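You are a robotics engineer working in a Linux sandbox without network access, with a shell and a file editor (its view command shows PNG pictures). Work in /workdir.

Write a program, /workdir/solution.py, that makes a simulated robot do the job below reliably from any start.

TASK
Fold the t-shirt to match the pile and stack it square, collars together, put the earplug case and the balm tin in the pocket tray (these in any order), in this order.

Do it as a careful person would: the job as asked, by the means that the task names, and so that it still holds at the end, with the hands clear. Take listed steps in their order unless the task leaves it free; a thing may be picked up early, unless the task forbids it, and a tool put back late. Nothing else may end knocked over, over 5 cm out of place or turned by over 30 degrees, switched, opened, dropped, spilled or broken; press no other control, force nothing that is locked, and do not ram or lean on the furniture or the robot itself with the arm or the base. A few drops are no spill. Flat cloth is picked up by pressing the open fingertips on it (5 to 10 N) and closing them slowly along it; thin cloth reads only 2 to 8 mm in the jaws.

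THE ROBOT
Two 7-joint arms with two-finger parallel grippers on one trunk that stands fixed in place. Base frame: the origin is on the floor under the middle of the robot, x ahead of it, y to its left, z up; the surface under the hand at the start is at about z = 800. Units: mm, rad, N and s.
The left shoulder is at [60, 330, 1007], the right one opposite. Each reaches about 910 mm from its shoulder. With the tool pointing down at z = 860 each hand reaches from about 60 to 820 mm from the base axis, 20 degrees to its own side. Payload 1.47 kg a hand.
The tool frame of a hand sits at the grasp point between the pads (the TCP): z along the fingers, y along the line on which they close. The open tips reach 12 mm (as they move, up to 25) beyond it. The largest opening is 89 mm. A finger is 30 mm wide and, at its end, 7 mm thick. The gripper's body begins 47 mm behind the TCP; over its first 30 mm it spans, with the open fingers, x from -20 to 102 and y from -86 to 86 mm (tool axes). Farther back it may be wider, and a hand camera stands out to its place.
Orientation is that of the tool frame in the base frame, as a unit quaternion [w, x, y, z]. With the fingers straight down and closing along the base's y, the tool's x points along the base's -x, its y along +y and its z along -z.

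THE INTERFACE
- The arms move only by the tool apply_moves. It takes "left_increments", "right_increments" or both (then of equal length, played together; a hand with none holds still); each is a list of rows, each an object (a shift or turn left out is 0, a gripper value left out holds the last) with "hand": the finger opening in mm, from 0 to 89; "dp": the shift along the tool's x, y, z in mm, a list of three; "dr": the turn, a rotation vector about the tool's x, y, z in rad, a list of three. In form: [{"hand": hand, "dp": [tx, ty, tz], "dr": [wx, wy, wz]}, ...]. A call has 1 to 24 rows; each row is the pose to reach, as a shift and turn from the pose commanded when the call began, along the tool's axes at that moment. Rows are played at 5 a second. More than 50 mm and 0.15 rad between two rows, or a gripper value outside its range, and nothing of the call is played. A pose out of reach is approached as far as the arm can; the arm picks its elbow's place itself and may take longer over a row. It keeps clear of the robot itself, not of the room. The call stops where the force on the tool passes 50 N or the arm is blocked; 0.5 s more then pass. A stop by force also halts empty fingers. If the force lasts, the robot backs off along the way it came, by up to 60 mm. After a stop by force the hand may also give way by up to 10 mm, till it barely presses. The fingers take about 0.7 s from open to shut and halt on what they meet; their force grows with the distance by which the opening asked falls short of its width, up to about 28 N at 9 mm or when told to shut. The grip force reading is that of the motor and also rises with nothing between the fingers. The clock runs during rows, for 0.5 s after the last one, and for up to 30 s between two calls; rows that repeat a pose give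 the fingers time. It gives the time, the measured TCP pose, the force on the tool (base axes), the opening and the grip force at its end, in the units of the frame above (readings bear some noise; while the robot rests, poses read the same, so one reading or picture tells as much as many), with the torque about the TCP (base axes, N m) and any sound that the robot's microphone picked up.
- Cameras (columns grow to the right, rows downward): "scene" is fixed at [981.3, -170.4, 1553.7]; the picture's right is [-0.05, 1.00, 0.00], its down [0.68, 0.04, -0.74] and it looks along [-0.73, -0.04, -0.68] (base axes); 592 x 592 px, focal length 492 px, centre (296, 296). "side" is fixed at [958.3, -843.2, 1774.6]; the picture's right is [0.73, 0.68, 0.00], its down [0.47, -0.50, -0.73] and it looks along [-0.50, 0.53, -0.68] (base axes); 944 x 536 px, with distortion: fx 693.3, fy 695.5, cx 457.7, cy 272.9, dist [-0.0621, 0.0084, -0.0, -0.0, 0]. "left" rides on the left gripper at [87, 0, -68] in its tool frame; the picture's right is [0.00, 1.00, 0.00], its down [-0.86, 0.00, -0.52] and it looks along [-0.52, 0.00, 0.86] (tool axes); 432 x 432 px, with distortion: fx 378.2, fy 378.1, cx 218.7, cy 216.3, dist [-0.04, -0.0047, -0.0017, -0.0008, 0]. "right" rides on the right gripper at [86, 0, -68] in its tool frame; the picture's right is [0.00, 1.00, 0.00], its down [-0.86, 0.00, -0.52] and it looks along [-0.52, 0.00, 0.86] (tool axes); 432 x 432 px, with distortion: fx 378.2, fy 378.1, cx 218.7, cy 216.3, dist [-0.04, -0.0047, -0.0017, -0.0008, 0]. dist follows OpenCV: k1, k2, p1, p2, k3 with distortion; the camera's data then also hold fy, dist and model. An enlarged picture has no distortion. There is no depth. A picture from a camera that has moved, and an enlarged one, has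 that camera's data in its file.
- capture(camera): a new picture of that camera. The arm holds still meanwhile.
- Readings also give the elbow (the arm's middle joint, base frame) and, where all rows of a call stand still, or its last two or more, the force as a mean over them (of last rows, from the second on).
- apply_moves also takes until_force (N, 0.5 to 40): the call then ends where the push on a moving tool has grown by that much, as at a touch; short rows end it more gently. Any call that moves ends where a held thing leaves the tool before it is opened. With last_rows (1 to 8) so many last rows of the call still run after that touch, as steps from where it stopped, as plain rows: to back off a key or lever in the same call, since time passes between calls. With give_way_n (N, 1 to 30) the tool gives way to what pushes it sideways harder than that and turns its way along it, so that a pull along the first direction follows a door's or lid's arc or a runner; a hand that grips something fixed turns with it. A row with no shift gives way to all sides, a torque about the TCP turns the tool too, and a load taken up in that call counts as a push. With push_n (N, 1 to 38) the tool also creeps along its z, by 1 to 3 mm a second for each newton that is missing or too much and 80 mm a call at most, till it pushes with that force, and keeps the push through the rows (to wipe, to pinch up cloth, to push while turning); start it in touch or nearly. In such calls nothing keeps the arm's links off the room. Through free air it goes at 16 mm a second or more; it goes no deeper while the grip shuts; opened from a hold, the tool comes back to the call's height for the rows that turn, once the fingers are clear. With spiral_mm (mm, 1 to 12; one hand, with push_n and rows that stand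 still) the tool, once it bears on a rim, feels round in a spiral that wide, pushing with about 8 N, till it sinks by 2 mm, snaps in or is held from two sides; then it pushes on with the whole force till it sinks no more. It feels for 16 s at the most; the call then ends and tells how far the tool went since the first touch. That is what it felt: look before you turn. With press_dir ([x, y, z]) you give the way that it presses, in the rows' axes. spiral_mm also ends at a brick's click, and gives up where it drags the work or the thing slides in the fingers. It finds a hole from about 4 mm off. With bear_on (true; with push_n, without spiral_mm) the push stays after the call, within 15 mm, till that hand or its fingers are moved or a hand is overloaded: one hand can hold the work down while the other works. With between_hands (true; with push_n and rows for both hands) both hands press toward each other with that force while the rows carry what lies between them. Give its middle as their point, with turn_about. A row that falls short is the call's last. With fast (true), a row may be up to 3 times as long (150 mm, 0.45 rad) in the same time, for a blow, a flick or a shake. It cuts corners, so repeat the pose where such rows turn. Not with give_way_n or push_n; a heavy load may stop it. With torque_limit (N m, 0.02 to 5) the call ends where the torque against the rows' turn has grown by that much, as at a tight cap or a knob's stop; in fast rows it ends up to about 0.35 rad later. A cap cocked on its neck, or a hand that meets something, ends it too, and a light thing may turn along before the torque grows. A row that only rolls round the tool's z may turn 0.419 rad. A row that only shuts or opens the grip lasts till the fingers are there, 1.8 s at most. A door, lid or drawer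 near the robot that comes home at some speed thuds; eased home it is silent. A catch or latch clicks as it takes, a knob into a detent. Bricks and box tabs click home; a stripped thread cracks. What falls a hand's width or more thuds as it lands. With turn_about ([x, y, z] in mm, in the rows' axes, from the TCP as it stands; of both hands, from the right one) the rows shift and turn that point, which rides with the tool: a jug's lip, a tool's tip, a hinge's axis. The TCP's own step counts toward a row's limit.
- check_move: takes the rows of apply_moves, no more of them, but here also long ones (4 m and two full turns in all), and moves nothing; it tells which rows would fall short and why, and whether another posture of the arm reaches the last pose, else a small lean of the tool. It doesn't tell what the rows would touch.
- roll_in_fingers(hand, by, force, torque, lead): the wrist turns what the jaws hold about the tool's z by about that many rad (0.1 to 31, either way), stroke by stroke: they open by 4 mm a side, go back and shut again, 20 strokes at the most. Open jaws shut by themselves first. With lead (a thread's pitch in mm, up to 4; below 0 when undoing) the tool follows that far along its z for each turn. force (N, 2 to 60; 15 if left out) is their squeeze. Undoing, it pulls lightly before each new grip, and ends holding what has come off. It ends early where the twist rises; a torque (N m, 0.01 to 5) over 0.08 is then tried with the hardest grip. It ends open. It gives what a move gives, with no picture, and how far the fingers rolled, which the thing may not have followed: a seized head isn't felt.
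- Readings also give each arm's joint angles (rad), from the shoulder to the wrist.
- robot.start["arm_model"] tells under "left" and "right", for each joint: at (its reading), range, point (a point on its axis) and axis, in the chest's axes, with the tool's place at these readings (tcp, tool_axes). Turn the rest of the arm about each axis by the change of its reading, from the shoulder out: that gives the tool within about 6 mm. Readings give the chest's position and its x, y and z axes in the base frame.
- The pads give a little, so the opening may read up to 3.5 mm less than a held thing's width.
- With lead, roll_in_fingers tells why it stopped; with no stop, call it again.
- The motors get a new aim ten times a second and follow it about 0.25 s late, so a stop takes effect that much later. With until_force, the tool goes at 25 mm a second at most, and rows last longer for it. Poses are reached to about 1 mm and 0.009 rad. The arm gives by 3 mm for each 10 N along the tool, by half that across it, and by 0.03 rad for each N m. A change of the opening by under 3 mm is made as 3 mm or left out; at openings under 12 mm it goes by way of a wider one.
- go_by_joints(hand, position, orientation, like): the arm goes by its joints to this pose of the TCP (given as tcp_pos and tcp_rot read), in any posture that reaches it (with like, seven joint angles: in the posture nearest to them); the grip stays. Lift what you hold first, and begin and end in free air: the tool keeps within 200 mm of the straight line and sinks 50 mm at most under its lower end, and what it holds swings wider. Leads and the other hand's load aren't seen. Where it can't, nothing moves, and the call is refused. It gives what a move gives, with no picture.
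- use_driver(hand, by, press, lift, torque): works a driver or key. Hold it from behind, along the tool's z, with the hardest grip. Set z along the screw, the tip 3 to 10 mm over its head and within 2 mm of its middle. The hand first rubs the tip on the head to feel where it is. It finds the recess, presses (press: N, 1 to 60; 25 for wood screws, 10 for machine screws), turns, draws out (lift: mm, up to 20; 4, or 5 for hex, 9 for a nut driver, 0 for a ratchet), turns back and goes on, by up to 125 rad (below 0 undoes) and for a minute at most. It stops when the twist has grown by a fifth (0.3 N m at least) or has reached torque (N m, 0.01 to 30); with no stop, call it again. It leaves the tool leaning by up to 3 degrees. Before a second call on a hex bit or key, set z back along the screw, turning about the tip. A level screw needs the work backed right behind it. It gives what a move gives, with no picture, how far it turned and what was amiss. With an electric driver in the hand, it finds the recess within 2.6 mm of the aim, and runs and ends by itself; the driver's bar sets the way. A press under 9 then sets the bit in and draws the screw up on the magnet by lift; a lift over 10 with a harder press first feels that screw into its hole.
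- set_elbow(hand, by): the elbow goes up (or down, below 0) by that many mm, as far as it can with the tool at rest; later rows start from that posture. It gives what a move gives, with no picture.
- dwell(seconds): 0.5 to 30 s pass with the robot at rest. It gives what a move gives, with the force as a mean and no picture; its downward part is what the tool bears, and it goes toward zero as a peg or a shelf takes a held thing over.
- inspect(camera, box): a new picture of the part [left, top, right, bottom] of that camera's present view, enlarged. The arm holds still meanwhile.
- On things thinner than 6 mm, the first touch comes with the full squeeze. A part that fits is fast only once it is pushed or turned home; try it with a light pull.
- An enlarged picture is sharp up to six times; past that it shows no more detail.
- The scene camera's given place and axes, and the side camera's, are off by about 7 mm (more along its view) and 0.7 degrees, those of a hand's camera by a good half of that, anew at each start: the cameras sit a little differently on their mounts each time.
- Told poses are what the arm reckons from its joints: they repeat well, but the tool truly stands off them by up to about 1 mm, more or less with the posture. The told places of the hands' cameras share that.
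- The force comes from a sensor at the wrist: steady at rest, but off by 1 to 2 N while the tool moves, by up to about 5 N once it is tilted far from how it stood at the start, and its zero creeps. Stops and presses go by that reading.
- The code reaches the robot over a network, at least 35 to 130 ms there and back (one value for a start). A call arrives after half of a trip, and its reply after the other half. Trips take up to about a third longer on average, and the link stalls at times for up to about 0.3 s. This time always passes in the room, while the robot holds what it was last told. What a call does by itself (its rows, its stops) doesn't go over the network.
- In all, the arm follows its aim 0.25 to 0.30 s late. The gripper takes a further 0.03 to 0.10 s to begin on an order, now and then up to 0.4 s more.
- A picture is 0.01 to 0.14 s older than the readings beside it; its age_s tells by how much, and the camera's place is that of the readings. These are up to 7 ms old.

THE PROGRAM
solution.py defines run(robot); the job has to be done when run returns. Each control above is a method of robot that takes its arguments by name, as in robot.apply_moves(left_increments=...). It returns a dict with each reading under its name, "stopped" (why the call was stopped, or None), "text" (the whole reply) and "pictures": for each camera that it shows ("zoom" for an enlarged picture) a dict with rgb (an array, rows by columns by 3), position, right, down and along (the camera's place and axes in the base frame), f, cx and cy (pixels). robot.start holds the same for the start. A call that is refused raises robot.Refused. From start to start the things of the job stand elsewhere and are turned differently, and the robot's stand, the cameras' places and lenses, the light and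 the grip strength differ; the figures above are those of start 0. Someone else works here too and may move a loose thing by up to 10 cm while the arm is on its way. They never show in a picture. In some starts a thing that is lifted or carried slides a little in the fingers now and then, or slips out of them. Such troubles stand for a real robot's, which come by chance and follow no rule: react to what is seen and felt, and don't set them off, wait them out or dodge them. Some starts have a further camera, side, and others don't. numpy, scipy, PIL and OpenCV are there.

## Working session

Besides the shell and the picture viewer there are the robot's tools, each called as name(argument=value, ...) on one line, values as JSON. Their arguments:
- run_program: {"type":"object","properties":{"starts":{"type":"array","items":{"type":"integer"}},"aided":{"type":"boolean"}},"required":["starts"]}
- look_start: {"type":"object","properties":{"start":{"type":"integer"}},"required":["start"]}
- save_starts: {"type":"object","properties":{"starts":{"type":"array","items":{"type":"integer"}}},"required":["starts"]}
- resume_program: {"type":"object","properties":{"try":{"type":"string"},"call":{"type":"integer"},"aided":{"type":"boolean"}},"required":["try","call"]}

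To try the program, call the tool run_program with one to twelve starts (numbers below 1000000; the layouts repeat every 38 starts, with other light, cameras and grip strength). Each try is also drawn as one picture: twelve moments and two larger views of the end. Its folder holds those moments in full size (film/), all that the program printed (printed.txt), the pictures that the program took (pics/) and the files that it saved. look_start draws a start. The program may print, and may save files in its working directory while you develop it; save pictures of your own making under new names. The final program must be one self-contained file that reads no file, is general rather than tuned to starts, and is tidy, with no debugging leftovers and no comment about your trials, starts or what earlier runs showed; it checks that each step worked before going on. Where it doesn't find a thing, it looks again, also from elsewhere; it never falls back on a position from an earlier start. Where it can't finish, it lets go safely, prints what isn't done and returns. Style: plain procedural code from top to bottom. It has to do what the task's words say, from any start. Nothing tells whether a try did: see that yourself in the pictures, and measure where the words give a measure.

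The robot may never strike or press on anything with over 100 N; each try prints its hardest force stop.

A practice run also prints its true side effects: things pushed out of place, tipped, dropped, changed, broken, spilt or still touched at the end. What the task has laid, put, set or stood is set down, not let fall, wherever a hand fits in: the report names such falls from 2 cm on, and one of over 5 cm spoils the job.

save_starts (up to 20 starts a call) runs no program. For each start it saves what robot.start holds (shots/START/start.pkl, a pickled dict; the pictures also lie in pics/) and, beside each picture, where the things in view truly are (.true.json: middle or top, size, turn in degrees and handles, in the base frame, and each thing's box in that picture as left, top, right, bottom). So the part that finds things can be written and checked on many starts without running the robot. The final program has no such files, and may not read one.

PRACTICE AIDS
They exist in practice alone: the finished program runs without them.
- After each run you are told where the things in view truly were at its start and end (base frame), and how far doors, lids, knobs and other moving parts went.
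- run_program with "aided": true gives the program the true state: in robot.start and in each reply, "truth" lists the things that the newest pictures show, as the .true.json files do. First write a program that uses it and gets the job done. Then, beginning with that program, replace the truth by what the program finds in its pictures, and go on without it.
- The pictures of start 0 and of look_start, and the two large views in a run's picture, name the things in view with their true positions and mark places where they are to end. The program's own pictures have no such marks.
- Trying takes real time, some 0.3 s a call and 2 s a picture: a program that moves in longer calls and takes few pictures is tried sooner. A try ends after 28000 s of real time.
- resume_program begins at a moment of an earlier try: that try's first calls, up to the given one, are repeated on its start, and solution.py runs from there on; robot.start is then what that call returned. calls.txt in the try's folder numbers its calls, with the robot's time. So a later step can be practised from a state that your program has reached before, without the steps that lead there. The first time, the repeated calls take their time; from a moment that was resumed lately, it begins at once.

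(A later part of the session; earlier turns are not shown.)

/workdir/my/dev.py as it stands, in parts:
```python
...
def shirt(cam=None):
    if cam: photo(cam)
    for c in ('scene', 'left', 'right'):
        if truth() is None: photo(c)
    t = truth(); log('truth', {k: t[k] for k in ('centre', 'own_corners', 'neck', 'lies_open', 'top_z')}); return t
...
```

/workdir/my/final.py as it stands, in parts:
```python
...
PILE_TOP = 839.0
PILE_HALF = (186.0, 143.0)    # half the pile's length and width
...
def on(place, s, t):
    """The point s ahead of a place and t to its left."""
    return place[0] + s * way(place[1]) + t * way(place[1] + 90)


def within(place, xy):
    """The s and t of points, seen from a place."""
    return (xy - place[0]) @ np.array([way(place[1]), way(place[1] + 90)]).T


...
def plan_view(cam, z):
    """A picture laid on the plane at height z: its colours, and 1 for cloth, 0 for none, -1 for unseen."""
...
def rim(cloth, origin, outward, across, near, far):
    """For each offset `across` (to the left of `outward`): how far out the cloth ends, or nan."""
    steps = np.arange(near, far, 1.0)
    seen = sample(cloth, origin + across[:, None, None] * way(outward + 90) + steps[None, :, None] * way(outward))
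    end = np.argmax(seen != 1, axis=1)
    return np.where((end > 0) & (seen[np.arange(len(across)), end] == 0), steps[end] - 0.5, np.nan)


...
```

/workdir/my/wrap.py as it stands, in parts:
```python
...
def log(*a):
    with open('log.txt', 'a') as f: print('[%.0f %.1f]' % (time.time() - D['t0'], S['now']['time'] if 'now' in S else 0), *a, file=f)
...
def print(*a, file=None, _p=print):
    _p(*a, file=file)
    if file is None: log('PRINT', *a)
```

```bash
cd /workdir; sed -n 720,1040p my/final.py; cat my/wrap.py my/var.py
```

```text
        drill = min(from_drill(on(start, -depth - s, spot + t)) for s, t in ((160, 30), (75, 86)))
        off = abs(spot - wanted)
        return min(room(fingers, S['seen']), 6) + min(drill, 30) - off / 100 - max(off - 40, 0) / 4
    across = max(range(-120, 121, 5), key=merit)

    def pose(place, back):
        return fingers_on(on(place, -depth - 15 - back, across), TABLE + 3, tool(place[1] + 180, -10), 89)
    p, R = pose(start, 20)
    swing_to('right', p + [0, 0, 170], R)
    carry(right=[(p + [0, 0, 90], R, 89), (p + [0, 0, 42], R)])
    play(route(10, right=(p, R)), until_force=5)
    move(8, right=pose(start, -4))
    move(22, right=[pose(stop, 0) for stop in stops])
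    back = S['right'][0] - 16 * at(way(stops[-1][1]), 0)
    move(right=[(back + [0, 0, 5], None), (back + [0, 0, 150], None)])
    return stops[-1][0], stops[-1][1] + 90


def push_home(pile, shirt, home):
    """Push the pile back to where it stood, following it by the shirt on its top."""
    move(left=([380, 300, 1120], tool(-30, 15), 89))
    offset, askew = within(shirt, pile[0]) + [0, CREEP], pile[1] - shirt[1]
    for _ in range(5):
        if within(pile, home[0])[1] > -12:
            break
        expected = shove(pile, (on(home, 0, -3), home[1]))
        shirt = see_shirt('right', expected[0], PILE_TOP + 14, 480)
        pile = (on(shirt, *offset), shirt[1] + askew)
    if np.linalg.norm(pile[0] - home[0]) > 45 or abs(pile[1] - home[1]) > 25:
        raise Trouble('the pile is not back in its place')
    move(right=([400, -520, 1150], tool(0, 10), 89))


# ---------------------------------------------------------------- spreading the shirt

def see_heap(cam, pile, near):
    """The middle of the crumpled shirt beside the pile, or None."""
    s, t = np.moveaxis(np.abs(within(pile, GRID)), -1, 0)
    heap = (plan_view(cam, TABLE + 50)[1] == 1) & ((s > 200) | (t > 150)) & (np.linalg.norm(GRID - near, axis=-1) < 240)
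    return GRID[heap].mean(0) - [4, 14] if heap.sum() * CELL ** 2 > 8000 else None


def take_heap(pile):
    """Pick the crumpled shirt up by its middle and hold it high in the right hand."""
    near = on(pile, -60, 215)
    for height in (470, 470, 600, 470, 600, 470):
        middle = see_heap(look_down(near, height, 30), pile, near)
        if middle is None:
            continue
        moved, near = np.linalg.norm(middle - near), middle
        if moved > 60:
            continue
        grasp = (at(middle, TABLE + 90), tool(90))
        carry(right=(at(middle, 1010), tool(90), 60))
        play({'right': route(right=grasp)['right'] + closing(grasp, 60)})
        if has_cloth('right'):
            carry(ease=True, right=[(at(middle, 1050), None), (at(middle, 1290), tool(28)), ([430, -540, 1350], tool(28))])
            return
        move(right=(at(middle, 1010), None, 60))
    raise Trouble('the crumpled shirt cannot be picked up')


def hanging_corners(cam):
    """The pixels where cloth that hangs into a picture from above has a low corner."""
    corners = []
    for outline in cv2.findContours(blue(cam['rgb']) & unhidden(cam), cv2.RETR_EXTERNAL, cv2.CHAIN_APPROX_NONE)[0]:
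        pixels = outline[:, 0]
        if (pixels[:, 1] < 5).sum() >= 30:
            low = pixels @ [0.4, 1]
            around = np.max([np.roll(low, k) for k in range(-12, 13)], axis=0)
            corners += list(pixels[(low >= around) & (pixels[:, 1] > 10)])
    return corners


def first_cuff():
    """Take the cuff that hangs toward the left hand out of the air."""
    grip = np.array([430.0, -400, 1350])
    expected, level, R = grip + [-15, 70, -395], tool(-80, 87), tool(-80, 75)
    swing_to('left', [420, 60, 1080], tool(-80, 70), 0.5)
    carry(left=(expected + [0, 265, 65], level, 89))
    carry(ease=True, right=(grip, tool(28)))
    for distance in (135, 135, 170, 135):
        cams = []
        for aside in (-45, 45):
            move(left=(expected - distance * level[:, 2] + [aside, 5, -10], level, 89))
            cams.append(photo('left'))
        points = [triangulate(cams, pair) for pair in product(*map(hanging_corners, cams))]
        points = [p for p, doubt in points if doubt < 4 and np.linalg.norm(p - expected) < 65]
        if not points:
            continue
        cuff = min(points, key=lambda p: p[2] + np.linalg.norm(p - expected) / 2) + [24, 2, 22]
        play({'left': route(30, left=[(cuff - 80 * R[:, 2], R), (cuff, R)])['left'] + closing((cuff, R), 89)})
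        if has_cloth('left'):
            return
    raise Trouble('no cuff can be taken')


def second_cuff(pile):
    """Trail the shirt out to the right of the pile and pinch up the other cuff, which then lies farthest out."""
    def over(x, y, z):
        return at(pile[0] + [x, y], z)
    carry(left=[(S['left'][0] + [0, 110, 150], None), (over(-170, 0, 1230), tool(-80, 70)),
                (over(-55, 125, 1150), tool(-80, 60)), (over(60, 250, 1110), tool(-80, 50))],
          right=[(None, None), (over(-140, -350, 1225), tool(-20)),
                 (over(25, -192, 1030), tool(-20)), (over(190, -35, 915), tool(-20))])
    let_go('right', opening=70, back=90)
    for offset, height in (([-30, -250], 450), ([0, -300], 560), ([-80, -200], 560)):
        cloth = GRID[plan_view(look_down(pile[0] + offset, height, 0), TABLE + 4)[1] == 1]
        sleeve = cloth[(within(pile, cloth)[:, 1] < -205) & (np.linalg.norm(cloth - pile[0] - [0, -280], axis=1) < 220)]
        if len(sleeve) > 100:
            corner = sleeve[np.argmax(sleeve @ way(-100))]
            inward = heading(cloth[np.linalg.norm(cloth - corner, axis=1) < 50].mean(0) - corner)
            pinch(right=(corner + 24 * way(inward), TABLE + 3, np.clip(inward, 20, 110), 0, 60))
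            return
    raise Trouble('the second cuff is not in sight')


def span():
    """Half the distance between the two pinches."""
    left, right = (S[h][0] + 18 * S[h][1][:, 2] for h in HANDS)
    return np.linalg.norm(left - right) / 2


def lay_by_cuffs(pile):
    """Stretch the shirt between the hands and draw it over the pile; gives the middle between the cuffs."""
    aside = -80
    end = np.clip(S['bench'][0] + DRILL - 100 - on(pile, 0, 273)[0], 60, 130)
    start = max(end - 480, (215 - on(pile, 0, aside + 300)[0]) / way(pile[1])[0])

    def hands(*stops):
        return {'left': [(at(on(pile, s, aside + half), z), tool(pile[1] - 90, pitch)) for s, z, half, pitch, _ in stops],
                'right': [(at(on(pile, s, aside - half), z), tool(pile[1] + 75, pitch)) for s, z, half, _, pitch in stops]}
    high = hands((start + 120, 1350, 280, 50, 40))
    carry(left=[(None, None)] + high['left'], right=[(S['right'][0] + [0, 0, 120], None)] + high['right'])
    carry(20, **hands((start + 120, 1350, 315, 50, 40)))
    play(route(6, **hands((start + 120, 1350, 370, 50, 40))), until_force=3)
    half = np.linalg.norm(S['left'][0] - S['right'][0]) / 2 - 6
    if half < 325 or not all(map(has_cloth, HANDS)):
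        raise Trouble('the hands do not hold the two cuffs')
    carry(**hands((start, 1340, half, 50, 40), (start, min(1330, PILE_TOP + 0.93 * (end - start)), half, 50, 40),
                  (end - 120, 965, half, 60, 15), (end, 895, half, 60, 5)))
    let_go('left', 'right')
    move(left=[(S['left'][0] + [-60, 60, 30], None), ([380, 300, 1120], tool(-30, 15), 89)],
         right=[(S['right'][0] + [-30, 0, 80], None), (at(on(pile, 50, -150), 1250), tool(20, 30), 89)])
    return on(pile, end, aside), pile[1]


# ---------------------------------------------------------------- folding

def measure_flat(pile, cuffs):
    """The ends of the line across the spread shirt along which it is folded in half.

    The shirt lies face up, with its shoulders turned back along the line between the cuffs.
    """
    for back, height in ((-130, 640), (-170, 680), (-90, 680)):
        cam = look_down(on(cuffs, back, 0), height, pile[1])
        on_bench, on_pile = plan_view(cam, TABLE + 3)[1], plan_view(cam, PILE_TOP)[1]
        left = edge(on_pile, on(cuffs, -190, 0), pile[1] + 90, (-70, 70), 120, 330)
        right = edge(on_bench, on(cuffs, -190, 0), pile[1] - 90, (-70, 70), 120, 330)
        if not left or not right:
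            continue
        angle = (left[1] + right[1]) / 2
        side = (right[0], angle)
        width = within(side, left[0])[1]
        middle = (on(side, within(side, cuffs[0])[0], width / 2), angle)
        shoulders = rim(on_bench, middle[0], angle, np.linspace(-150, -80, 8), -80, 150)
        if abs(width - 460) < 45 and abs(left[1] - right[1] - 180) < 20 and np.isfinite(shoulders).any():
            line = (on(middle, np.nanmedian(shoulders) - 187, 0), angle)
            steps = np.arange(-30, 130.0)
            outline = rim(on_bench, line[0], angle - 90, steps, 150, 340)
            armpit = steps[np.argmin((outline < np.nanmedian(outline[:60]) + 14) | (steps < 50))]
            if abs(armpit - 84) < 30:
                line = (on(line, 0.7 * (armpit - 84), 0), angle)
            return meet(left, line), meet(right, line)
    raise Trouble('the shirt does not lie flat')


def clear_view(pile):
    move(left=[(S['left'][0] + [20, 20, 70], None), ([400, 160, 1080], tool(-60, 20), 89)],
         right=[(S['right'][0] + [0, 0, 70], None), (at(on(pile, 60, -100), 1150), None)])
    swing_to('right', at(on(pile, -30, -40), 1230), tool(0, 30))


def cross_fold(pile, left, right):
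    """Lift the shirt by the line between left and right and lay it down double, its chest on top.

    It is laid off to the right, so that the line of its left side fold comes to lie well on the pile.
    """
    line = ((left + right) / 2, heading(left - right) - 90)
    inset = max(33, within(pile, left)[1] - 126)
    flat, half = np.linalg.norm(left - right) / 2 - inset, 238 - inset
    pinch(left=(on(line, 0, flat), PILE_TOP + 3, line[1] - 90, 15, 60),
          right=(on(line, 0, -flat), TABLE + 3, line[1] - 90, 0, 60))
    spine = (on(pile, SPINE, -66), pile[1])

    def hands(*stops):
        return {h: [holding(on(place, s, side * t), z, trail(place[1] + 180, tilt) @ tool(place[1] - 90, pitch))
                    for place, s, t, z, tilt in stops] for h, side, pitch in (('left', 1, 15), ('right', -1, 0))}
    carry(ease=True, **hands((line, 0, flat + 3, 920, 0), (line, 40, half - 4, 1120, 0), (spine, 330, half - 4, 1235, 0)))
    play(route(3, **hands((spine, 330, half + 20, 1235, 0))), until_force=2)
    if not all(map(has_cloth, HANDS)):
        raise Trouble('the shirt has left the fingers')
    half = span() - 6
    carry(**hands((spine, 372, half, 1225, 0), (spine, 350, half, 1182, 0), (spine, 200, half, 1032, 7),
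                  (spine, 60, half, 905, 15), (spine, 2, half, 852, 15)))
    let_go('left', 'right')
    clear_view(pile)
    shirt = see_shirt('right', pile[0], PILE_TOP + 4, 620, 0)
    back = within(shirt, spine[0])[0]
    if abs(back + 175) > 40 or abs(shirt[1] - pile[1]) > 15:
        raise Trouble('the shirt is not folded in half')
    return shirt, back


#        pinch: opening, t on the shirt;  laying: tilt, added height, last t, last tilt
SIDE = {'left': (66, 154, 55, 1, 129, 35),
        'right': (80, 128, -40, -4, 110, 4)}
DOWN, UP = 433, 133       # height minus t on the way down, height plus t on the way back


def side_folds(pile, shirt, back):
    """Fold both sides under in one go; `back` is where the cross fold lies along the shirt.

    Both layers are pinched at the two ends of the left fold line and lifted till the shirt hangs free.
    Going down to the right, the hands lay its right side on the pile. Coming back, they lay the middle
    over that, and the left side, which hangs under the fingers, is tucked in.
    """
    along = {'left': back + 24, 'right': min(444 + 2 * back, back + 279)}
    pinch(9, 0.9, **{h: (on(shirt, along[h], SIDE[h][1]), PILE_TOP + 5, shirt[1], 8 * (h == 'left'), SIDE[h][0])
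                     for h in HANDS})
    upright = {h: spin([0, 0, 1], pile[1] - shirt[1]) @ S[h][1] for h in HANDS}
    s = {h: along[h] - back / 2 - 79 + taut for h, taut in zip(HANDS, (-1, 1))}

    def tilted(h, t, height, tilt):
        return holding(on(pile, s[h], t), PILE_TOP + height, trail(pile[1] + 90, tilt) @ upright[h])

    def pose(h, t, height, tilt):
        """The hand tilts about the fold line as far as it needs to get there, so as not to twist the cloth."""
        tilts = range(int(tilt), 92) if h == 'left' else range(-85, int(tilt) + 1)
        tilt = min(tilts, key=lambda a: abs(a - tilt) + 4 * max(stretch(h, *tilted(h, t, height, a)) - REACH + 3, 0))
        R = lean(h, *tilted(h, t, height, tilt))
        return holding(on(pile, s[h], t), PILE_TOP + height, R)

    lift, lay, fold = {}, {}, {}
    for h, (_, across, tilt, rise, last, last_tilt) in SIDE.items():
        first, turn, level = within(pile, on(shirt, 0, across))[1], (UP - DOWN) / 2 - 25, (UP + DOWN) / 2
        while turn < -90 and stretch(h, *pose(h, turn, level + rise, tilt)) > REACH:
            turn += 3
        half = max(tilt, 0) * 0.3 + tilt / 2
        lift[h] = [pose(h, first, 70, max(tilt, 0) * 0.45), pose(h, first, 300 + rise, max(tilt, tilt / 2)),
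                   pose(h, 535 - DOWN, 430 + rise, tilt), pose(h, 535 - DOWN, 535 + rise, tilt)]
        lay[h] = [pose(h, height - DOWN, height + rise, tilt) for height in (430, 335)] + [pose(h, turn, level + rise, tilt)]
        fold[h] = [pose(h, UP - level + 28, level - 28 + rise, tilt), pose(h, UP - 168, 168, half),
                   pose(h, last - 55, 72, last_tilt * 1.15 * (h == 'left')), pose(h, last, 25, last_tilt)]
    carry(32, True, **lift)
    if not all(map(has_cloth, HANDS)):
        raise Trouble('the shirt has left the fingers')
    carry(30, True, **lay)
    carry(30, True, **fold)
    let_go('left', 'right', opening=35)
    clear_view(pile)
    return see_shirt('right', pile[0], PILE_TOP + 14, 480, 0)


def is_square(pile, shirt):
    """Whether the shirt lies centred on the pile with nothing of it standing out."""
    cloth = plan_view(look_down(on(pile, -25, -20), 580, pile[1] + 37, behind=200), PILE_TOP + 12)[1]
    for side, (depth, span) in zip((0, 90, 180, 270), (PILE_HALF, PILE_HALF[::-1]) * 2):
        if np.any(rim(cloth, pile[0], pile[1] + side, np.arange(-span, span, 5), 80, 300) > depth + 20):
            return False
    return np.linalg.norm(shirt[0] - pile[0]) < 25 and abs(shirt[1] - pile[1]) < 10


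# ---------------------------------------------------------------- the job

def give_up():
    """Lay down on the bench whatever the hands hold, and raise them."""
    low = {}
    for h in HANDS:
        p, R = S[h]
        if has_cloth(h) and p[2] > 900:
            x = np.clip(p[0], S['bench'][0] + 150, S['bench'][0] + DRILL - 120)
            low[h] = [([x, p[1], p[2]], R), ([x, p[1], 900], tool(heading(R[:2, 0] + R[:2, 2]), 30))]
    if low:
        move(30, **low)
    move(**{h: [(None, None, min(gap(h) + 25, 89))] * 3 + [(at(S[h][0], max(S[h][0][2], 1000)), None)] for h in HANDS})


def run(robot):
    S.update(robot=robot, skew={h: np.zeros(2) for h in HANDS})
    note(robot.start, True)
    load_arms(robot.start)
    undone = ['the t-shirt folded and stacked square', 'the pile back in its place',
              'the balm tin in the tray', 'the earplug case in the tray']
    try:
        home = survey()
        goal = work_place(home)
        pile = fetch(home, goal)
        take_heap(pile)
        pile = place_pile(pile, goal)
        first_cuff()
        second_cuff(pile)
        cuffs = lay_by_cuffs(pile)
        shirt, back = cross_fold(pile, *measure_flat(pile, cuffs))
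        aim = (on(pile, 0, CREEP), pile[1])
        shirt = side_folds(aim, shirt, back)
        if is_square(aim, shirt):
            undone.remove('the t-shirt folded and stacked square')
        push_home(pile, shirt, home)
        undone.remove('the pile back in its place')
        put_away('tin', 'case')
        undone.remove('the balm tin in the tray')
        put_away('case', 'tin')
        undone.remove('the earplug case in the tray')
    except (Trouble, robot.Refused) as trouble:
        print('Stopped:', trouble)
        give_up()
    print('Not done: ' + ', '.join(undone) if undone else 'All done.')


# ================================================================ development wrapper
import os, pickle, time
np.set_printoptions(precision=0, suppress=True, linewidth=220)
D = {'n': 0, 't0': time.time(), 'tag': 'start'}
def start_no(): return int(os.getcwd().split('start')[-1])
def log(*a):
    with open('log.txt', 'a') as f: print('[%.0f %.1f]' % (time.time() - D['t0'], S['now']['time'] if 'now' in S else 0), *a, file=f)
_note = note
def note(reply, resync=False):
    _note(reply, resync); r = reply
    extra = [l.strip()[:160] for l in r['text'].split('\n') if 'reach' in l or 'sound' in l or 'short' in l]
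    log('   ', *['%s%s F%s g%.1f' % (h[0], np.array(r[h + '_tcp_pos']), np.array(r[h + '_force']), r[h + '_finger_gap']) for h in HANDS], r.get('stopped') or '', *extra)
    return reply
def photo(h):
    r = S['robot'].capture(camera=h); cam = dict(r['pictures'][h])
    cam.update({key: np.asarray(cam[key], float) for key in ('position', 'right', 'down', 'along')})
    cam['cx'], cam['cy'] = np.array([cam['cx'], cam['cy']]) + S['skew'].get(h, 0)
    D['n'] += 1; D['truth'] = r.get('truth')
    pickle.dump(dict(cam, truth=r.get('truth'), readings={k: v for k, v in S['now'].items() if k not in ('pictures', 'arm_model')}), open('p%02d_%s_%s.pkl' % (D['n'], D['tag'], h), 'wb'))
    return cam
def truth(name='blue crew t-shirt'):
    for t in D.get('truth') or []:
        if t['name'] == name: return t
def true_pile():
    t = sorted([(x['centre'][2], x['centre'][:2], x['yaw']) for x in D.get('truth') or [] if 'folded' in x['name']])
    return (np.array(t[-1][1]), wrap(t[-1][2] + 90)) if t and t[-1][0] > 822 else None
def report(tag):
    t, pile = truth(), true_pile()
    slabs = sorted([(x['centre'][2], x['centre'][:2], x['yaw']) for x in D.get('truth') or [] if 'folded' in x['name']])
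    if t and pile:
        log(tag, 'top_z', t['top_z'], 'corners', *[within(pile, np.array(c[:2])) for c in t['corners']], 'neck', within(pile, np.array(t['neck'][:2])),
            'lower slab', within(pile, np.array(slabs[0][1])), '%.1f' % (slabs[0][2] - slabs[-1][2]))
def short(v):
    if isinstance(v, (tuple, list)): return '(' + ' '.join(map(short, v)) + ')'
    return '%.1f' % v if isinstance(v, (float, np.floating)) else str(v)
def staged(name, tag):
    f = globals()[name]
    def g(*a):
        D['tag'] = tag + (a[0] if tag == 'put' else ''); log('=====', D['tag'])
        r = f(*a); log('RESULT', name, short(r), 'true pile', short(true_pile()))
        if tag in ('lay2', 'jfold', 'home', 'check'): report('STATE ' + tag)
        if tag in ('jfold', 'home'): extra(tag, a, r)
        return r
    globals()[name] = g
def corner_view(pile, tag):
    D['tag'] = tag; look_down(on(pile, -25, -20), 580, pile[1] + 37, behind=200); report('STATE ' + tag)
def extra(tag, a, r):
    if tag == 'jfold':
        pile = a[0]; corner_view(pile, 'before'); D['tag'] = 'low'
        move(right=(at(on(pile, -120, -300), 950), tool(pile[1] + 90, 55), 89)); photo('right')
        R = tool(pile[1] + 90, 0); s, t, opening = PAT
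        p, R = fingers_on(on(pile, s, t), PILE_TOP, R, opening)
        move(right=[(p + [0, 0, 140], R, opening), (p + [0, 0, 70], R)])
        play(route(6, right=(p, R)), until_force=8); log('PAT height', S['right'][0][2] - p[2]); move(right=(p + [0, 0, 150], None))
PAT = (-125, -115, 89)
for _n, _t in dict(survey='survey', fetch='fetch', take_heap='heap', place_pile='place', first_cuff='air', second_cuff='layB', lay_by_cuffs='spread', measure_flat='flat',
                   cross_fold='lay2', side_folds='jfold', push_home='home', is_square='check', put_away='put', give_up='giveup').items(): staged(_n, _t)
_run = run
def run(robot):
    exec(VAR.get(start_no(), ''), globals()); log(start_no(), VAR.get(start_no(), ''))
    try: _run(robot)
    except Exception:
        import traceback; log(traceback.format_exc())
    raise SystemExit
def print(*a, file=None, _p=print):
    _p(*a, file=file)
    if file is None: log('PRINT', *a)
_a = "DOWN = 443"
VAR = {192: _a, 213: _a, 194: _a, 197: _a, 203: _a, 208: _a}
```

```bash
cd /workdir; cat my/t13.py; cat my/t14.py; ls runs | tail -26; python3 my/t13.py runs/022_*
```

```text
import sys,glob,pickle,re
exec(open('/workdir/my/final.py').read())
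np.set_printoptions(precision=0,suppress=True,linewidth=200)
A=[]
for run in sys.argv[1:]:
    z=[]; pile=None; last=None
    for f in sorted(glob.glob(run+'/p*.pkl')):
        tag=f.split('/')[-1].split('_')[1]; T=pickle.load(open(f,'rb'))['truth'] or []
        t=[x for x in T if x['name']=='blue crew t-shirt']; sl=sorted([(x['centre'][2],x['centre'][:2],x['yaw']) for x in T if 'folded' in x['name']])
        if t and tag in('jfold','before','check','home','after'): z.append('%s %d'%(tag[0],t[0]['top_z']-839))
        if t and sl and sl[-1][0]>822 and tag=='home':
            pile=(np.array(sl[-1][1]),wrap(sl[-1][2]+90)); C=within(pile,np.array(t[0]['corners'])[:,:2]); C=C[np.argsort([(heading(c)) % 360 for c in C])]
            last=np.r_[C.ravel(),within(pile,np.array(t[0]['neck'][:2]))]
    L=open(run+'/log.txt').read(); b=re.search(r'cross_fold .*\] ([-0-9.]+)\) ([-0-9.]+)\)',L); p=re.search(r'PAT height ([-0-9.]+)',L)
    print(run.split('start')[1],*z,'| FL NL NR FR neck',last,'back',b and b[2],'pat',p and p[1][:4])
    if last is not None: A.append(last)
print(np.mean(A,0),np.std(A,0))
import sys,glob,pickle,re
exec(open('/workdir/my/final.py').read())
np.set_printoptions(precision=0,suppress=True,linewidth=200)
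for run in sys.argv[1:]:
    L=open(run+'/log.txt').read(); m=re.search(r'RESULT place_pile \(\[([^\]]*)\] ([-0-9.]+)\)',L); pile=(np.array(m[1].split(),float),float(m[2]))
    L=L[L.index('===== jfold'):L.index('RESULT side_folds')]
    M=re.findall(r'l\[([^\]]*)\] F\[[^\]]*\] g([\d.]+) r\[([^\]]*)\] F\[[^\]]*\] g([\d.]+)',L)
    M=[[np.array(x[k].split(),float) for k in (0,2)]+[x[1],x[3]] for x in M if float(x[1])<15 and float(x[3])<15]
    l,r,a,b=min(M,key=lambda x:within(pile,x[1][:2])[1])
    print(run.split('start')[1],'pile',pile[0],pile[1],'apex left',np.r_[within(pile,l[:2]),l[2]-839],'right',np.r_[within(pile,r[:2]),r[2]-839],'gaps',a,b)
020_start86
020_start87
021_start152
021_start154
021_start155
021_start158
021_start160
021_start161
021_start163
021_start164
021_start166
021_start176
021_start179
021_start182
022_start191
022_start192
022_start194
022_start195
022_start197
022_start200
022_start203
022_start208
022_start212
022_start213
022_start217
022_start221
191 j 55 b 55 c 39 h 39 h 39 | FL NL NR FR neck [ 155.  122. -173.  134. -179. -120.  150. -144.  165.  -11.] back -161.6 pat 8.29
192 j 51 b 51 c 50 h 50 h 49 | FL NL NR FR neck [ 150.  142. -166.  142. -163. -121.  155. -136.  174.   12.] back -171.6 pat 9.19
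194 j 39 b 39 c 38 h 38 h 38 | FL NL NR FR neck [ 157.  139. -174.  134. -166. -119.  162. -144.  180.   -4.] back -168.1 pat 8.29
195 j 44 b 44 c 44 h 43 h 43 | FL NL NR FR neck [ 147.  138. -175.  124. -164. -117.  165. -128.  174.    8.] back -161.7 pat 8.69
197 j 45 b 45 c 45 h 44 h 44 | FL NL NR FR neck [ 157.  141. -190.  128. -171. -129.  157. -152.  179.   10.] back -185.0 pat 8.59
200 j 51 b 51 c 44 h 44 h 44 | FL NL NR FR neck [ 149.  126. -173.  137. -177. -108.  155. -139.  171.  -10.] back -167.7 pat 8.59
203 j 54 b 54 c 46 h 46 h 45 | FL NL NR FR neck [ 148.  135. -173.  132. -170. -122.  138. -143.  165.   -9.] back -165.4 pat 9.99
208 j 54 b 54 c 47 h 47 h 47 | FL NL NR FR neck [ 158.  110. -180.  132. -172. -158.  137. -140.  171.  -11.] back -169.6 pat 7.59
212 j 41 b 41 c 39 h 38 h 37 | FL NL NR FR neck [ 147.  138. -182.  129. -176. -125.  160. -135.  174.   -6.] back -167.3 pat 9.19
213 j 60 b 60 c 59 h 59 h 59 | FL NL NR FR neck [ 162.  132. -183.  123. -145. -130.  158. -153.  178.   -1.] back -174.5 pat 6.89
217 j 38 b 38 c 37 h 37 h 37 | FL NL NR FR neck [ 151.  140. -183.  126. -169. -117.  167. -129.  176.    1.] back -164.7 pat 7.19
221 j 42 b 42 c 38 h 38 h 38 | FL NL NR FR neck [ 157.  144. -182.  127. -164. -113.  161. -141.  182.   12.] back -169.0 pat 8.49
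[ 153.  134. -178.  131. -168. -123.  156. -140.  174.   -1.] [ 5. 10.  6.  5.  9. 12.  9.  7.  5.  9.]
```

```bash
cd /workdir; cat my/pk.py; cat my/ob.py; cat my/t12.py
```

```text
# pk.py out cols glob-tag run... : plan views in the true pile's frame with the pile's outline
import sys,glob,pickle,os,re
exec(open('/workdir/my/core.py').read())
from PIL import Image
out,cols,pat,z=sys.argv[1],int(sys.argv[2]),sys.argv[3],float(sys.argv[4]); W=float(os.environ.get('W',200)); ims=[]
for run in sys.argv[5:]:
    fs=sorted(glob.glob(f'{run}/{pat}.pkl')); allf=sorted(glob.glob(f'{run}/p*.pkl'))
    if not fs: continue
    f=fs[int(os.environ.get('I',0))]; pile=None
    for g in allf:
        if g>f and pile and 'home' in g: break
        t=sorted([(x['centre'][2],x['centre'][:2],x['yaw']) for x in pickle.load(open(g,'rb'))['truth'] or [] if 'folded' in x['name']])
        if t and t[-1][0]>822: pile=(np.array(t[-1][1]),wrap(t[-1][2]+90))
        if g>=f and 'home' in f: break
    c=pickle.load(open(f,'rb')); res=float(os.environ.get('RES',1.05))
    s,t=np.meshgrid(np.arange(240,-240,-res),np.arange(W,-W,-res),indexing='ij')
    G=pile[0]+s[...,None]*way(pile[1])+t[...,None]*way(pile[1]+90)
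    im=cv2.remap(c['rgb'],project(c,np.dstack([G,np.full_like(s,z)])).astype(np.float32),None,cv2.INTER_CUBIC)
    im=np.clip(255*(im/max(np.percentile(im,97),1))**0.8,0,255).astype(np.uint8)
    P=lambda s,t:(int((W-t)/res),int((240-s)/res))
    for a in (-1,1):
        for b in (-1,1):
            cv2.line(im,P(186*a,143*b),P(156*a,143*b),(255,0,0),1); cv2.line(im,P(186*a,143*b),P(186*a,113*b),(255,0,0),1)
        cv2.line(im,P(15,143*a),P(-15,143*a),(255,0,0),1); cv2.line(im,P(186*a,15),P(186*a,-15),(255,0,0),1)
    cv2.putText(im,run.split('start')[1],(3,15),0,0.6,(255,255,0),2); ims.append(im)
while len(ims)%cols: ims.append(ims[0]*0)
Image.fromarray(np.vstack([np.hstack(ims[i:i+cols]) for i in range(0,len(ims),cols)])).save(out)
import sys,glob,pickle,numpy as np,cv2
from PIL import Image
out,cols,pat,idx=sys.argv[1],int(sys.argv[2]),sys.argv[3],int(sys.argv[4]); ims=[]
for run in sys.argv[5:]:
    fs=sorted(glob.glob(f'{run}/{pat}.pkl'))
    if len(fs)<=idx or not fs: continue
    im=pickle.load(open(fs[idx],'rb'))['rgb']
    im=np.clip(255*(im/max(np.percentile(im,97),1))**0.8,0,255).astype(np.uint8)
    im=cv2.resize(im,(432,432)) if im.shape[0]!=432 else im
    cv2.putText(im,run.split('start')[1],(3,15),0,0.6,(255,255,0),2); ims.append(im)
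while len(ims)%cols: ims.append(ims[0]*0)
Image.fromarray(np.vstack([np.hstack(ims[i:i+cols]) for i in range(0,len(ims),cols)])).save(out)
import sys,glob,pickle,numpy as np
np.set_printoptions(precision=0,suppress=True,linewidth=200)
for run in sys.argv[1:]:
    P=[]
    for f in sorted(glob.glob(run+'/p*.pkl')):
        t=sorted([(x['centre'][2],*x['centre'][:2],x['yaw']) for x in pickle.load(open(f,'rb'))['truth'] or [] if 'folded' in x['name']])
        if len(t)==2: P.append((f.split('/')[-1].split('_')[1],np.array(t)[:,1:]))
    print(run.split('start')[1],'home',P[0][1][1],'steps',*[p[1]-P[0][1][1] for n,p in P if n in('jfold','home')],'lower',P[-1][1][0]-P[0][1][0])
```

```bash
cd /workdir; ls runs/022_start217 | head -60; python3 - <<'E'
import pickle,glob,json
f=sorted(glob.glob('runs/022_start217/p*home*.pkl'))[-1]
for t in pickle.load(open(f,'rb'))['truth']:
    print(json.dumps(t))
E
python3 my/pk.py my/v.png 4 'p*_check_right' 850 runs/022_*
```

```text
calls.txt
film
film.png
log.txt
p01_survey_left.pkl
p02_survey_left.pkl
p03_survey_left.pkl
p04_survey_left.pkl
p05_survey_right.pkl
p06_survey_right.pkl
p07_survey_right.pkl
p08_survey_right.pkl
p09_fetch_right.pkl
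p10_heap_right.pkl
p11_place_left.pkl
p12_air_left.pkl
p13_air_left.pkl
p14_layB_right.pkl
p15_flat_right.pkl
p16_lay2_right.pkl
p17_jfold_right.pkl
p18_before_right.pkl
p19_low_right.pkl
p20_check_right.pkl
p21_home_right.pkl
p22_home_right.pkl
p23_puttin_left.pkl
p24_puttin_left.pkl
p25_puttin_left.pkl
p26_putcase_left.pkl
p27_putcase_left.pkl
p28_putcase_left.pkl
pics
printed.txt
solution.py
{"name": "blue crew t-shirt", "centre": [439.0, -669.0, 851.0], "corners": [[631.0, -773.0, 861.0], [582.0, -508.0, 852.0], [252.0, -562.0, 863.0], [296.0, -802.0, 866.0]], "top_z": 876.0, "own_corners": [[540.0, -625.0, 849.0], [580.0, -692.0, 848.0], [491.0, -610.0, 840.0], [484.0, -675.0, 861.0]], "lies_open": 0.29, "neck": [624.0, -643.0, 841.0]}
{"name": "earplug case", "centre": [448.0, 160.0, 810.0], "size": [50.0, 36.0, 20.0], "yaw": -70.0, "tilt": 0, "foot_top_z": [800.0, 820.0]}
{"name": "pocket tray", "top": [309.0, 125.0, 804.0], "size": [124.0, 94.0], "yaw": -76.0}
{"name": "balm tin", "centre": [451.0, 77.0, 810.0], "size": [46.0, 46.0, 21.0], "yaw": -78.0, "tilt": 0, "foot_top_z": [800.0, 821.0]}
{"name": "folded crew t-shirt", "centre": [449.0, -665.0, 829.0], "size": [286.0, 372.0, 20.0], "yaw": -83.0, "tilt": 0, "foot_top_z": [820.0, 839.0]}
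{"name": "pocket tray", "centre": [309.0, 125.0, 812.0], "size": [130.0, 100.0, 25.0], "yaw": -76.0, "tilt": 0, "foot_top_z": [800.0, 825.0]}
{"name": "folded crew t-shirt", "centre": [452.0, -661.0, 809.0], "size": [286.0, 372.0, 20.0], "yaw": -82.0, "tilt": 0, "foot_top_z": [796.0, 822.0]}
{"name": "drill driver chuck", "centre": [687.0, 10.0, 1007.0], "moves": "turns", "axis": [1.0, 0.0, 0.0], "pivot": [730.0, 10.0, 1007.0], "now": -0.0, "shut_open": [0.0, 360.0]}
```

View /workdir/my/v.png

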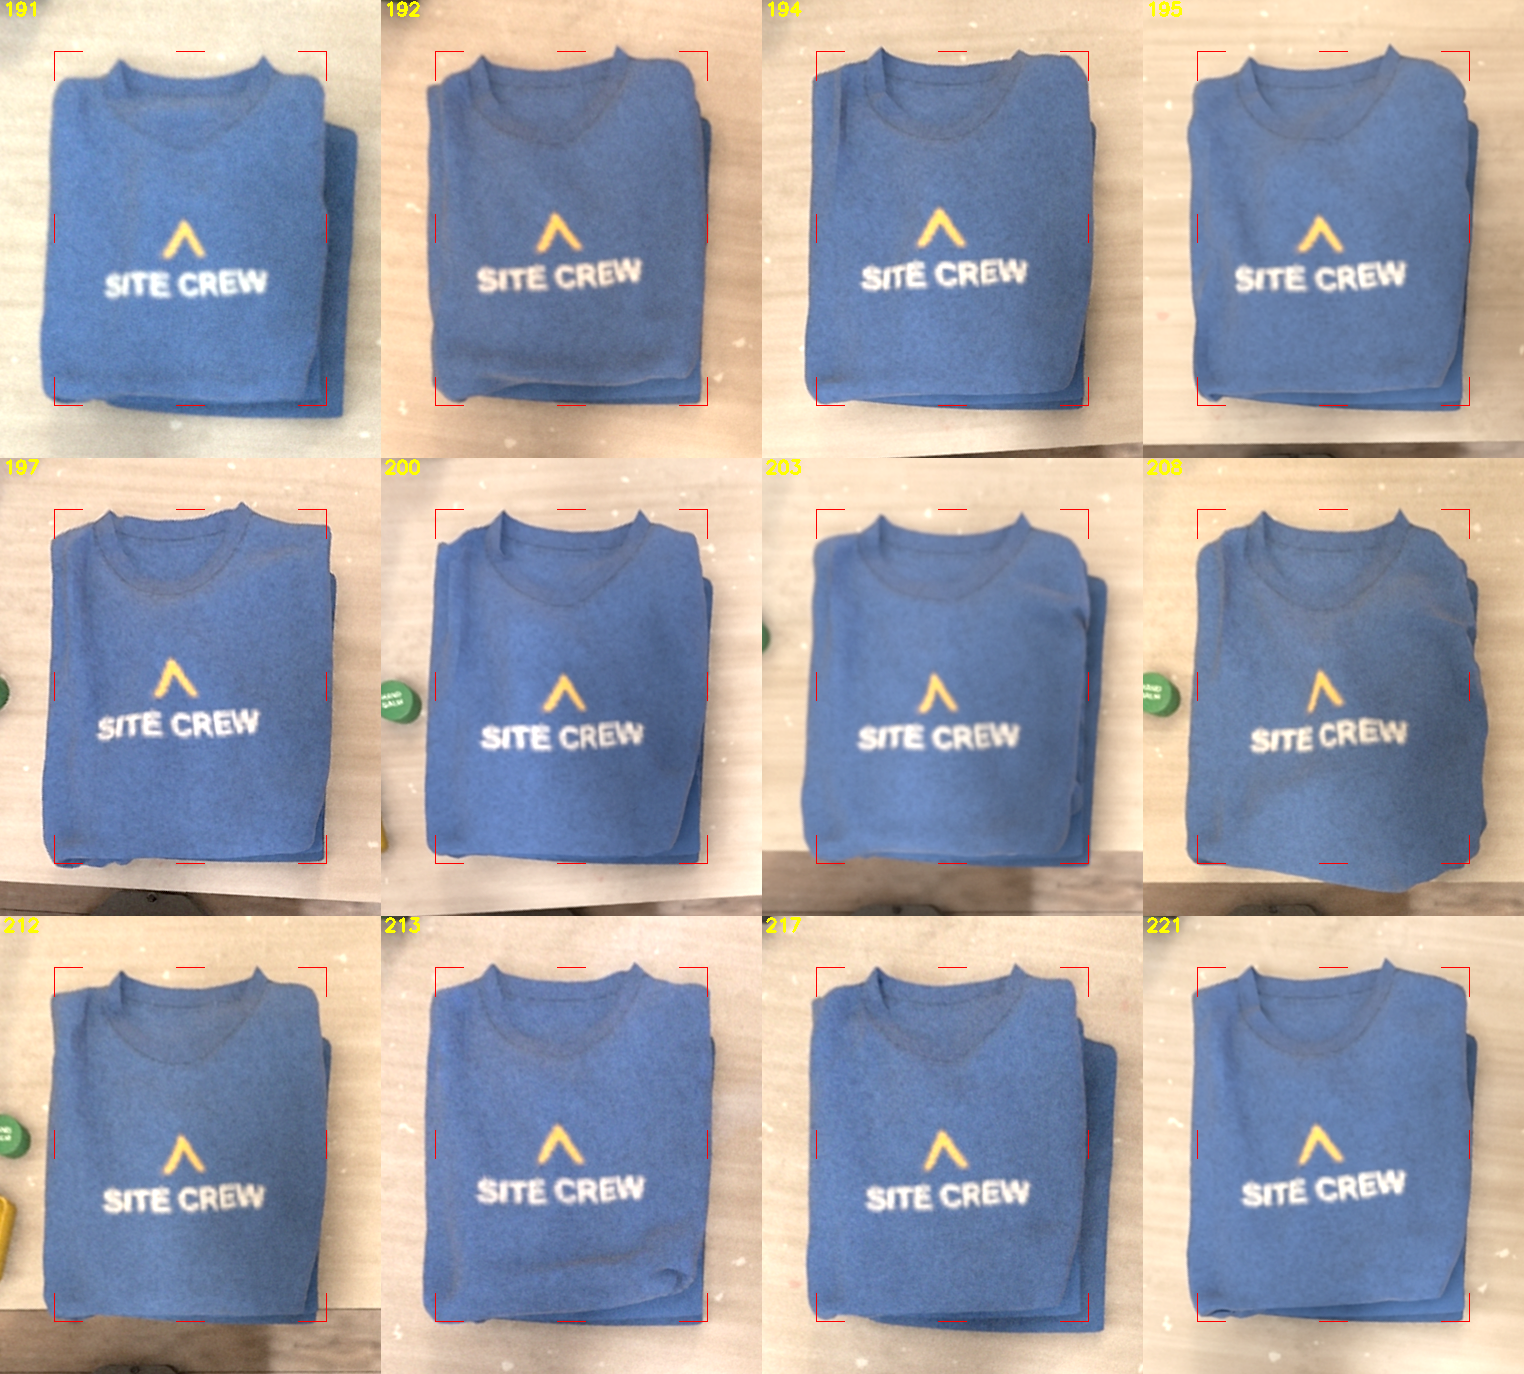

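```bash
cd /workdir; cat > my/t15.py <<'E'
import sys,glob,pickle,re
exec(open('/workdir/my/final.py').read())
np.set_printoptions(precision=0,suppress=True,linewidth=200)
for run in sys.argv[1:]:
    L=open(run+'/log.txt').read(); m=re.search(r'RESULT place_pile \(\[([^\]]*)\] ([-0-9.]+)\)',L); pile=(np.array(m[1].split(),float),float(m[2]))
    m=re.search(r'RESULT side_folds \(\[([^\]]*)\] ([-0-9.]+)\)',L); shirt=(np.array(m[1].split(),float),float(m[2]))
    pile=(on(pile,0,7),pile[1])
    fs=sorted(glob.glob(run+'/p*_check_right.pkl'))
    if not fs: continue
    cloth=plan_view(pickle.load(open(fs[0],'rb')),PILE_TOP+12)[1]
    out=[];inn=[]
    for side,(depth,span) in zip((0,90,180,270),(PILE_HALF,PILE_HALF[::-1])*2):
        r=rim(cloth,pile[0],pile[1]+side,np.arange(-span,span,5),80,300)-depth
        out.append(np.nanmax(r)); inn.append(np.nanmedian(r))
    print(run.split('start')[1],'max far,left,near,right',np.array(out),'median',np.array(inn),'shirt',within(pile,shirt[0]),'%.1f'%(shirt[1]-pile[1]))
E
python3 my/t15.py runs/021_* runs/022_* 2>&1 | grep -v Warn
```

```text
  out.append(np.nanmax(r)); inn.append(np.nanmedian(r))
152 max far,left,near,right [nan nan nan nan] median [nan nan nan nan] shirt [16.  2.] 3.2
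154 max far,left,near,right [nan nan nan nan] median [nan nan nan nan] shirt [ 7. -9.] 0.9
155 max far,left,near,right [nan nan nan nan] median [nan nan nan nan] shirt [  8. -10.] 2.6
158 max far,left,near,right [nan nan nan nan] median [nan nan nan nan] shirt [ 4. -9.] 0.3
160 max far,left,near,right [nan nan nan nan] median [nan nan nan nan] shirt [-0. -4.] -1.6
161 max far,left,near,right [nan nan nan nan] median [nan nan nan nan] shirt [ 3. -8.] 2.3
163 max far,left,near,right [nan nan nan nan] median [nan nan nan nan] shirt [ -3. -13.] -0.4
164 max far,left,near,right [nan nan nan nan] median [nan nan nan nan] shirt [ -2. -12.] -1.3
166 max far,left,near,right [nan nan nan nan] median [nan nan nan nan] shirt [ 2. -5.] -0.2
176 max far,left,near,right [nan nan nan nan] median [nan nan nan nan] shirt [ 5. -7.] -1.2
179 max far,left,near,right [nan nan nan nan] median [nan nan nan nan] shirt [12. -6.] 1.6
182 max far,left,near,right [nan nan nan nan] median [nan nan nan nan] shirt [13. -3.] 0.2
191 max far,left,near,right [-8. 10. 16. 36.] median [-26.   0.  11.  26.] shirt [ 6. -0.] 0.6
192 max far,left,near,right [-2.  2.  2. 10.] median [-18.  -2.  -4.  -2.] shirt [10.  6.] 4.1
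194 max far,left,near,right [-0.  6.  6. 10.] median [-14.  -0.   2.   4.] shirt [16.  4.] 3.8
195 max far,left,near,right [ 2.  4.  4. 12.] median [-18.  -0.   0.   0.] shirt [11.  6.] 4.3
197 max far,left,near,right [ 0.  8.  4. 16.] median [-14.  -4.   0.  10.] shirt [20.  9.] 3.1
200 max far,left,near,right [-6.  4.  0.  8.] median [-22.   0.  -4.  -0.] shirt [10.  1.] 1.9
203 max far,left,near,right [-10.   6.   2.  24.] median [-26.  -2.  -0.  14.] shirt [9. 7.] 1.2
208 max far,left,near,right [-6.  4. 26. 24.] median [-22.  -4.  10.  14.] shirt [14.  2.] 1.3
212 max far,left,near,right [-6.  4.  2.  8.] median [-22.  -0.  -2.   2.] shirt [8. 1.] 1.7
213 max far,left,near,right [-2.  8.  8. 14.] median [-16.   2.   4.   8.] shirt [14.  1.] 2.2
217 max far,left,near,right [-4.  4. 16. 36.] median [-20.  -0.  10.  26.] shirt [ 9. -2.] 1.9
221 max far,left,near,right [ 2.  6.  4. 14.] median [-12.  -0.  -2.   2.] shirt [15.  8.] 4.3
```

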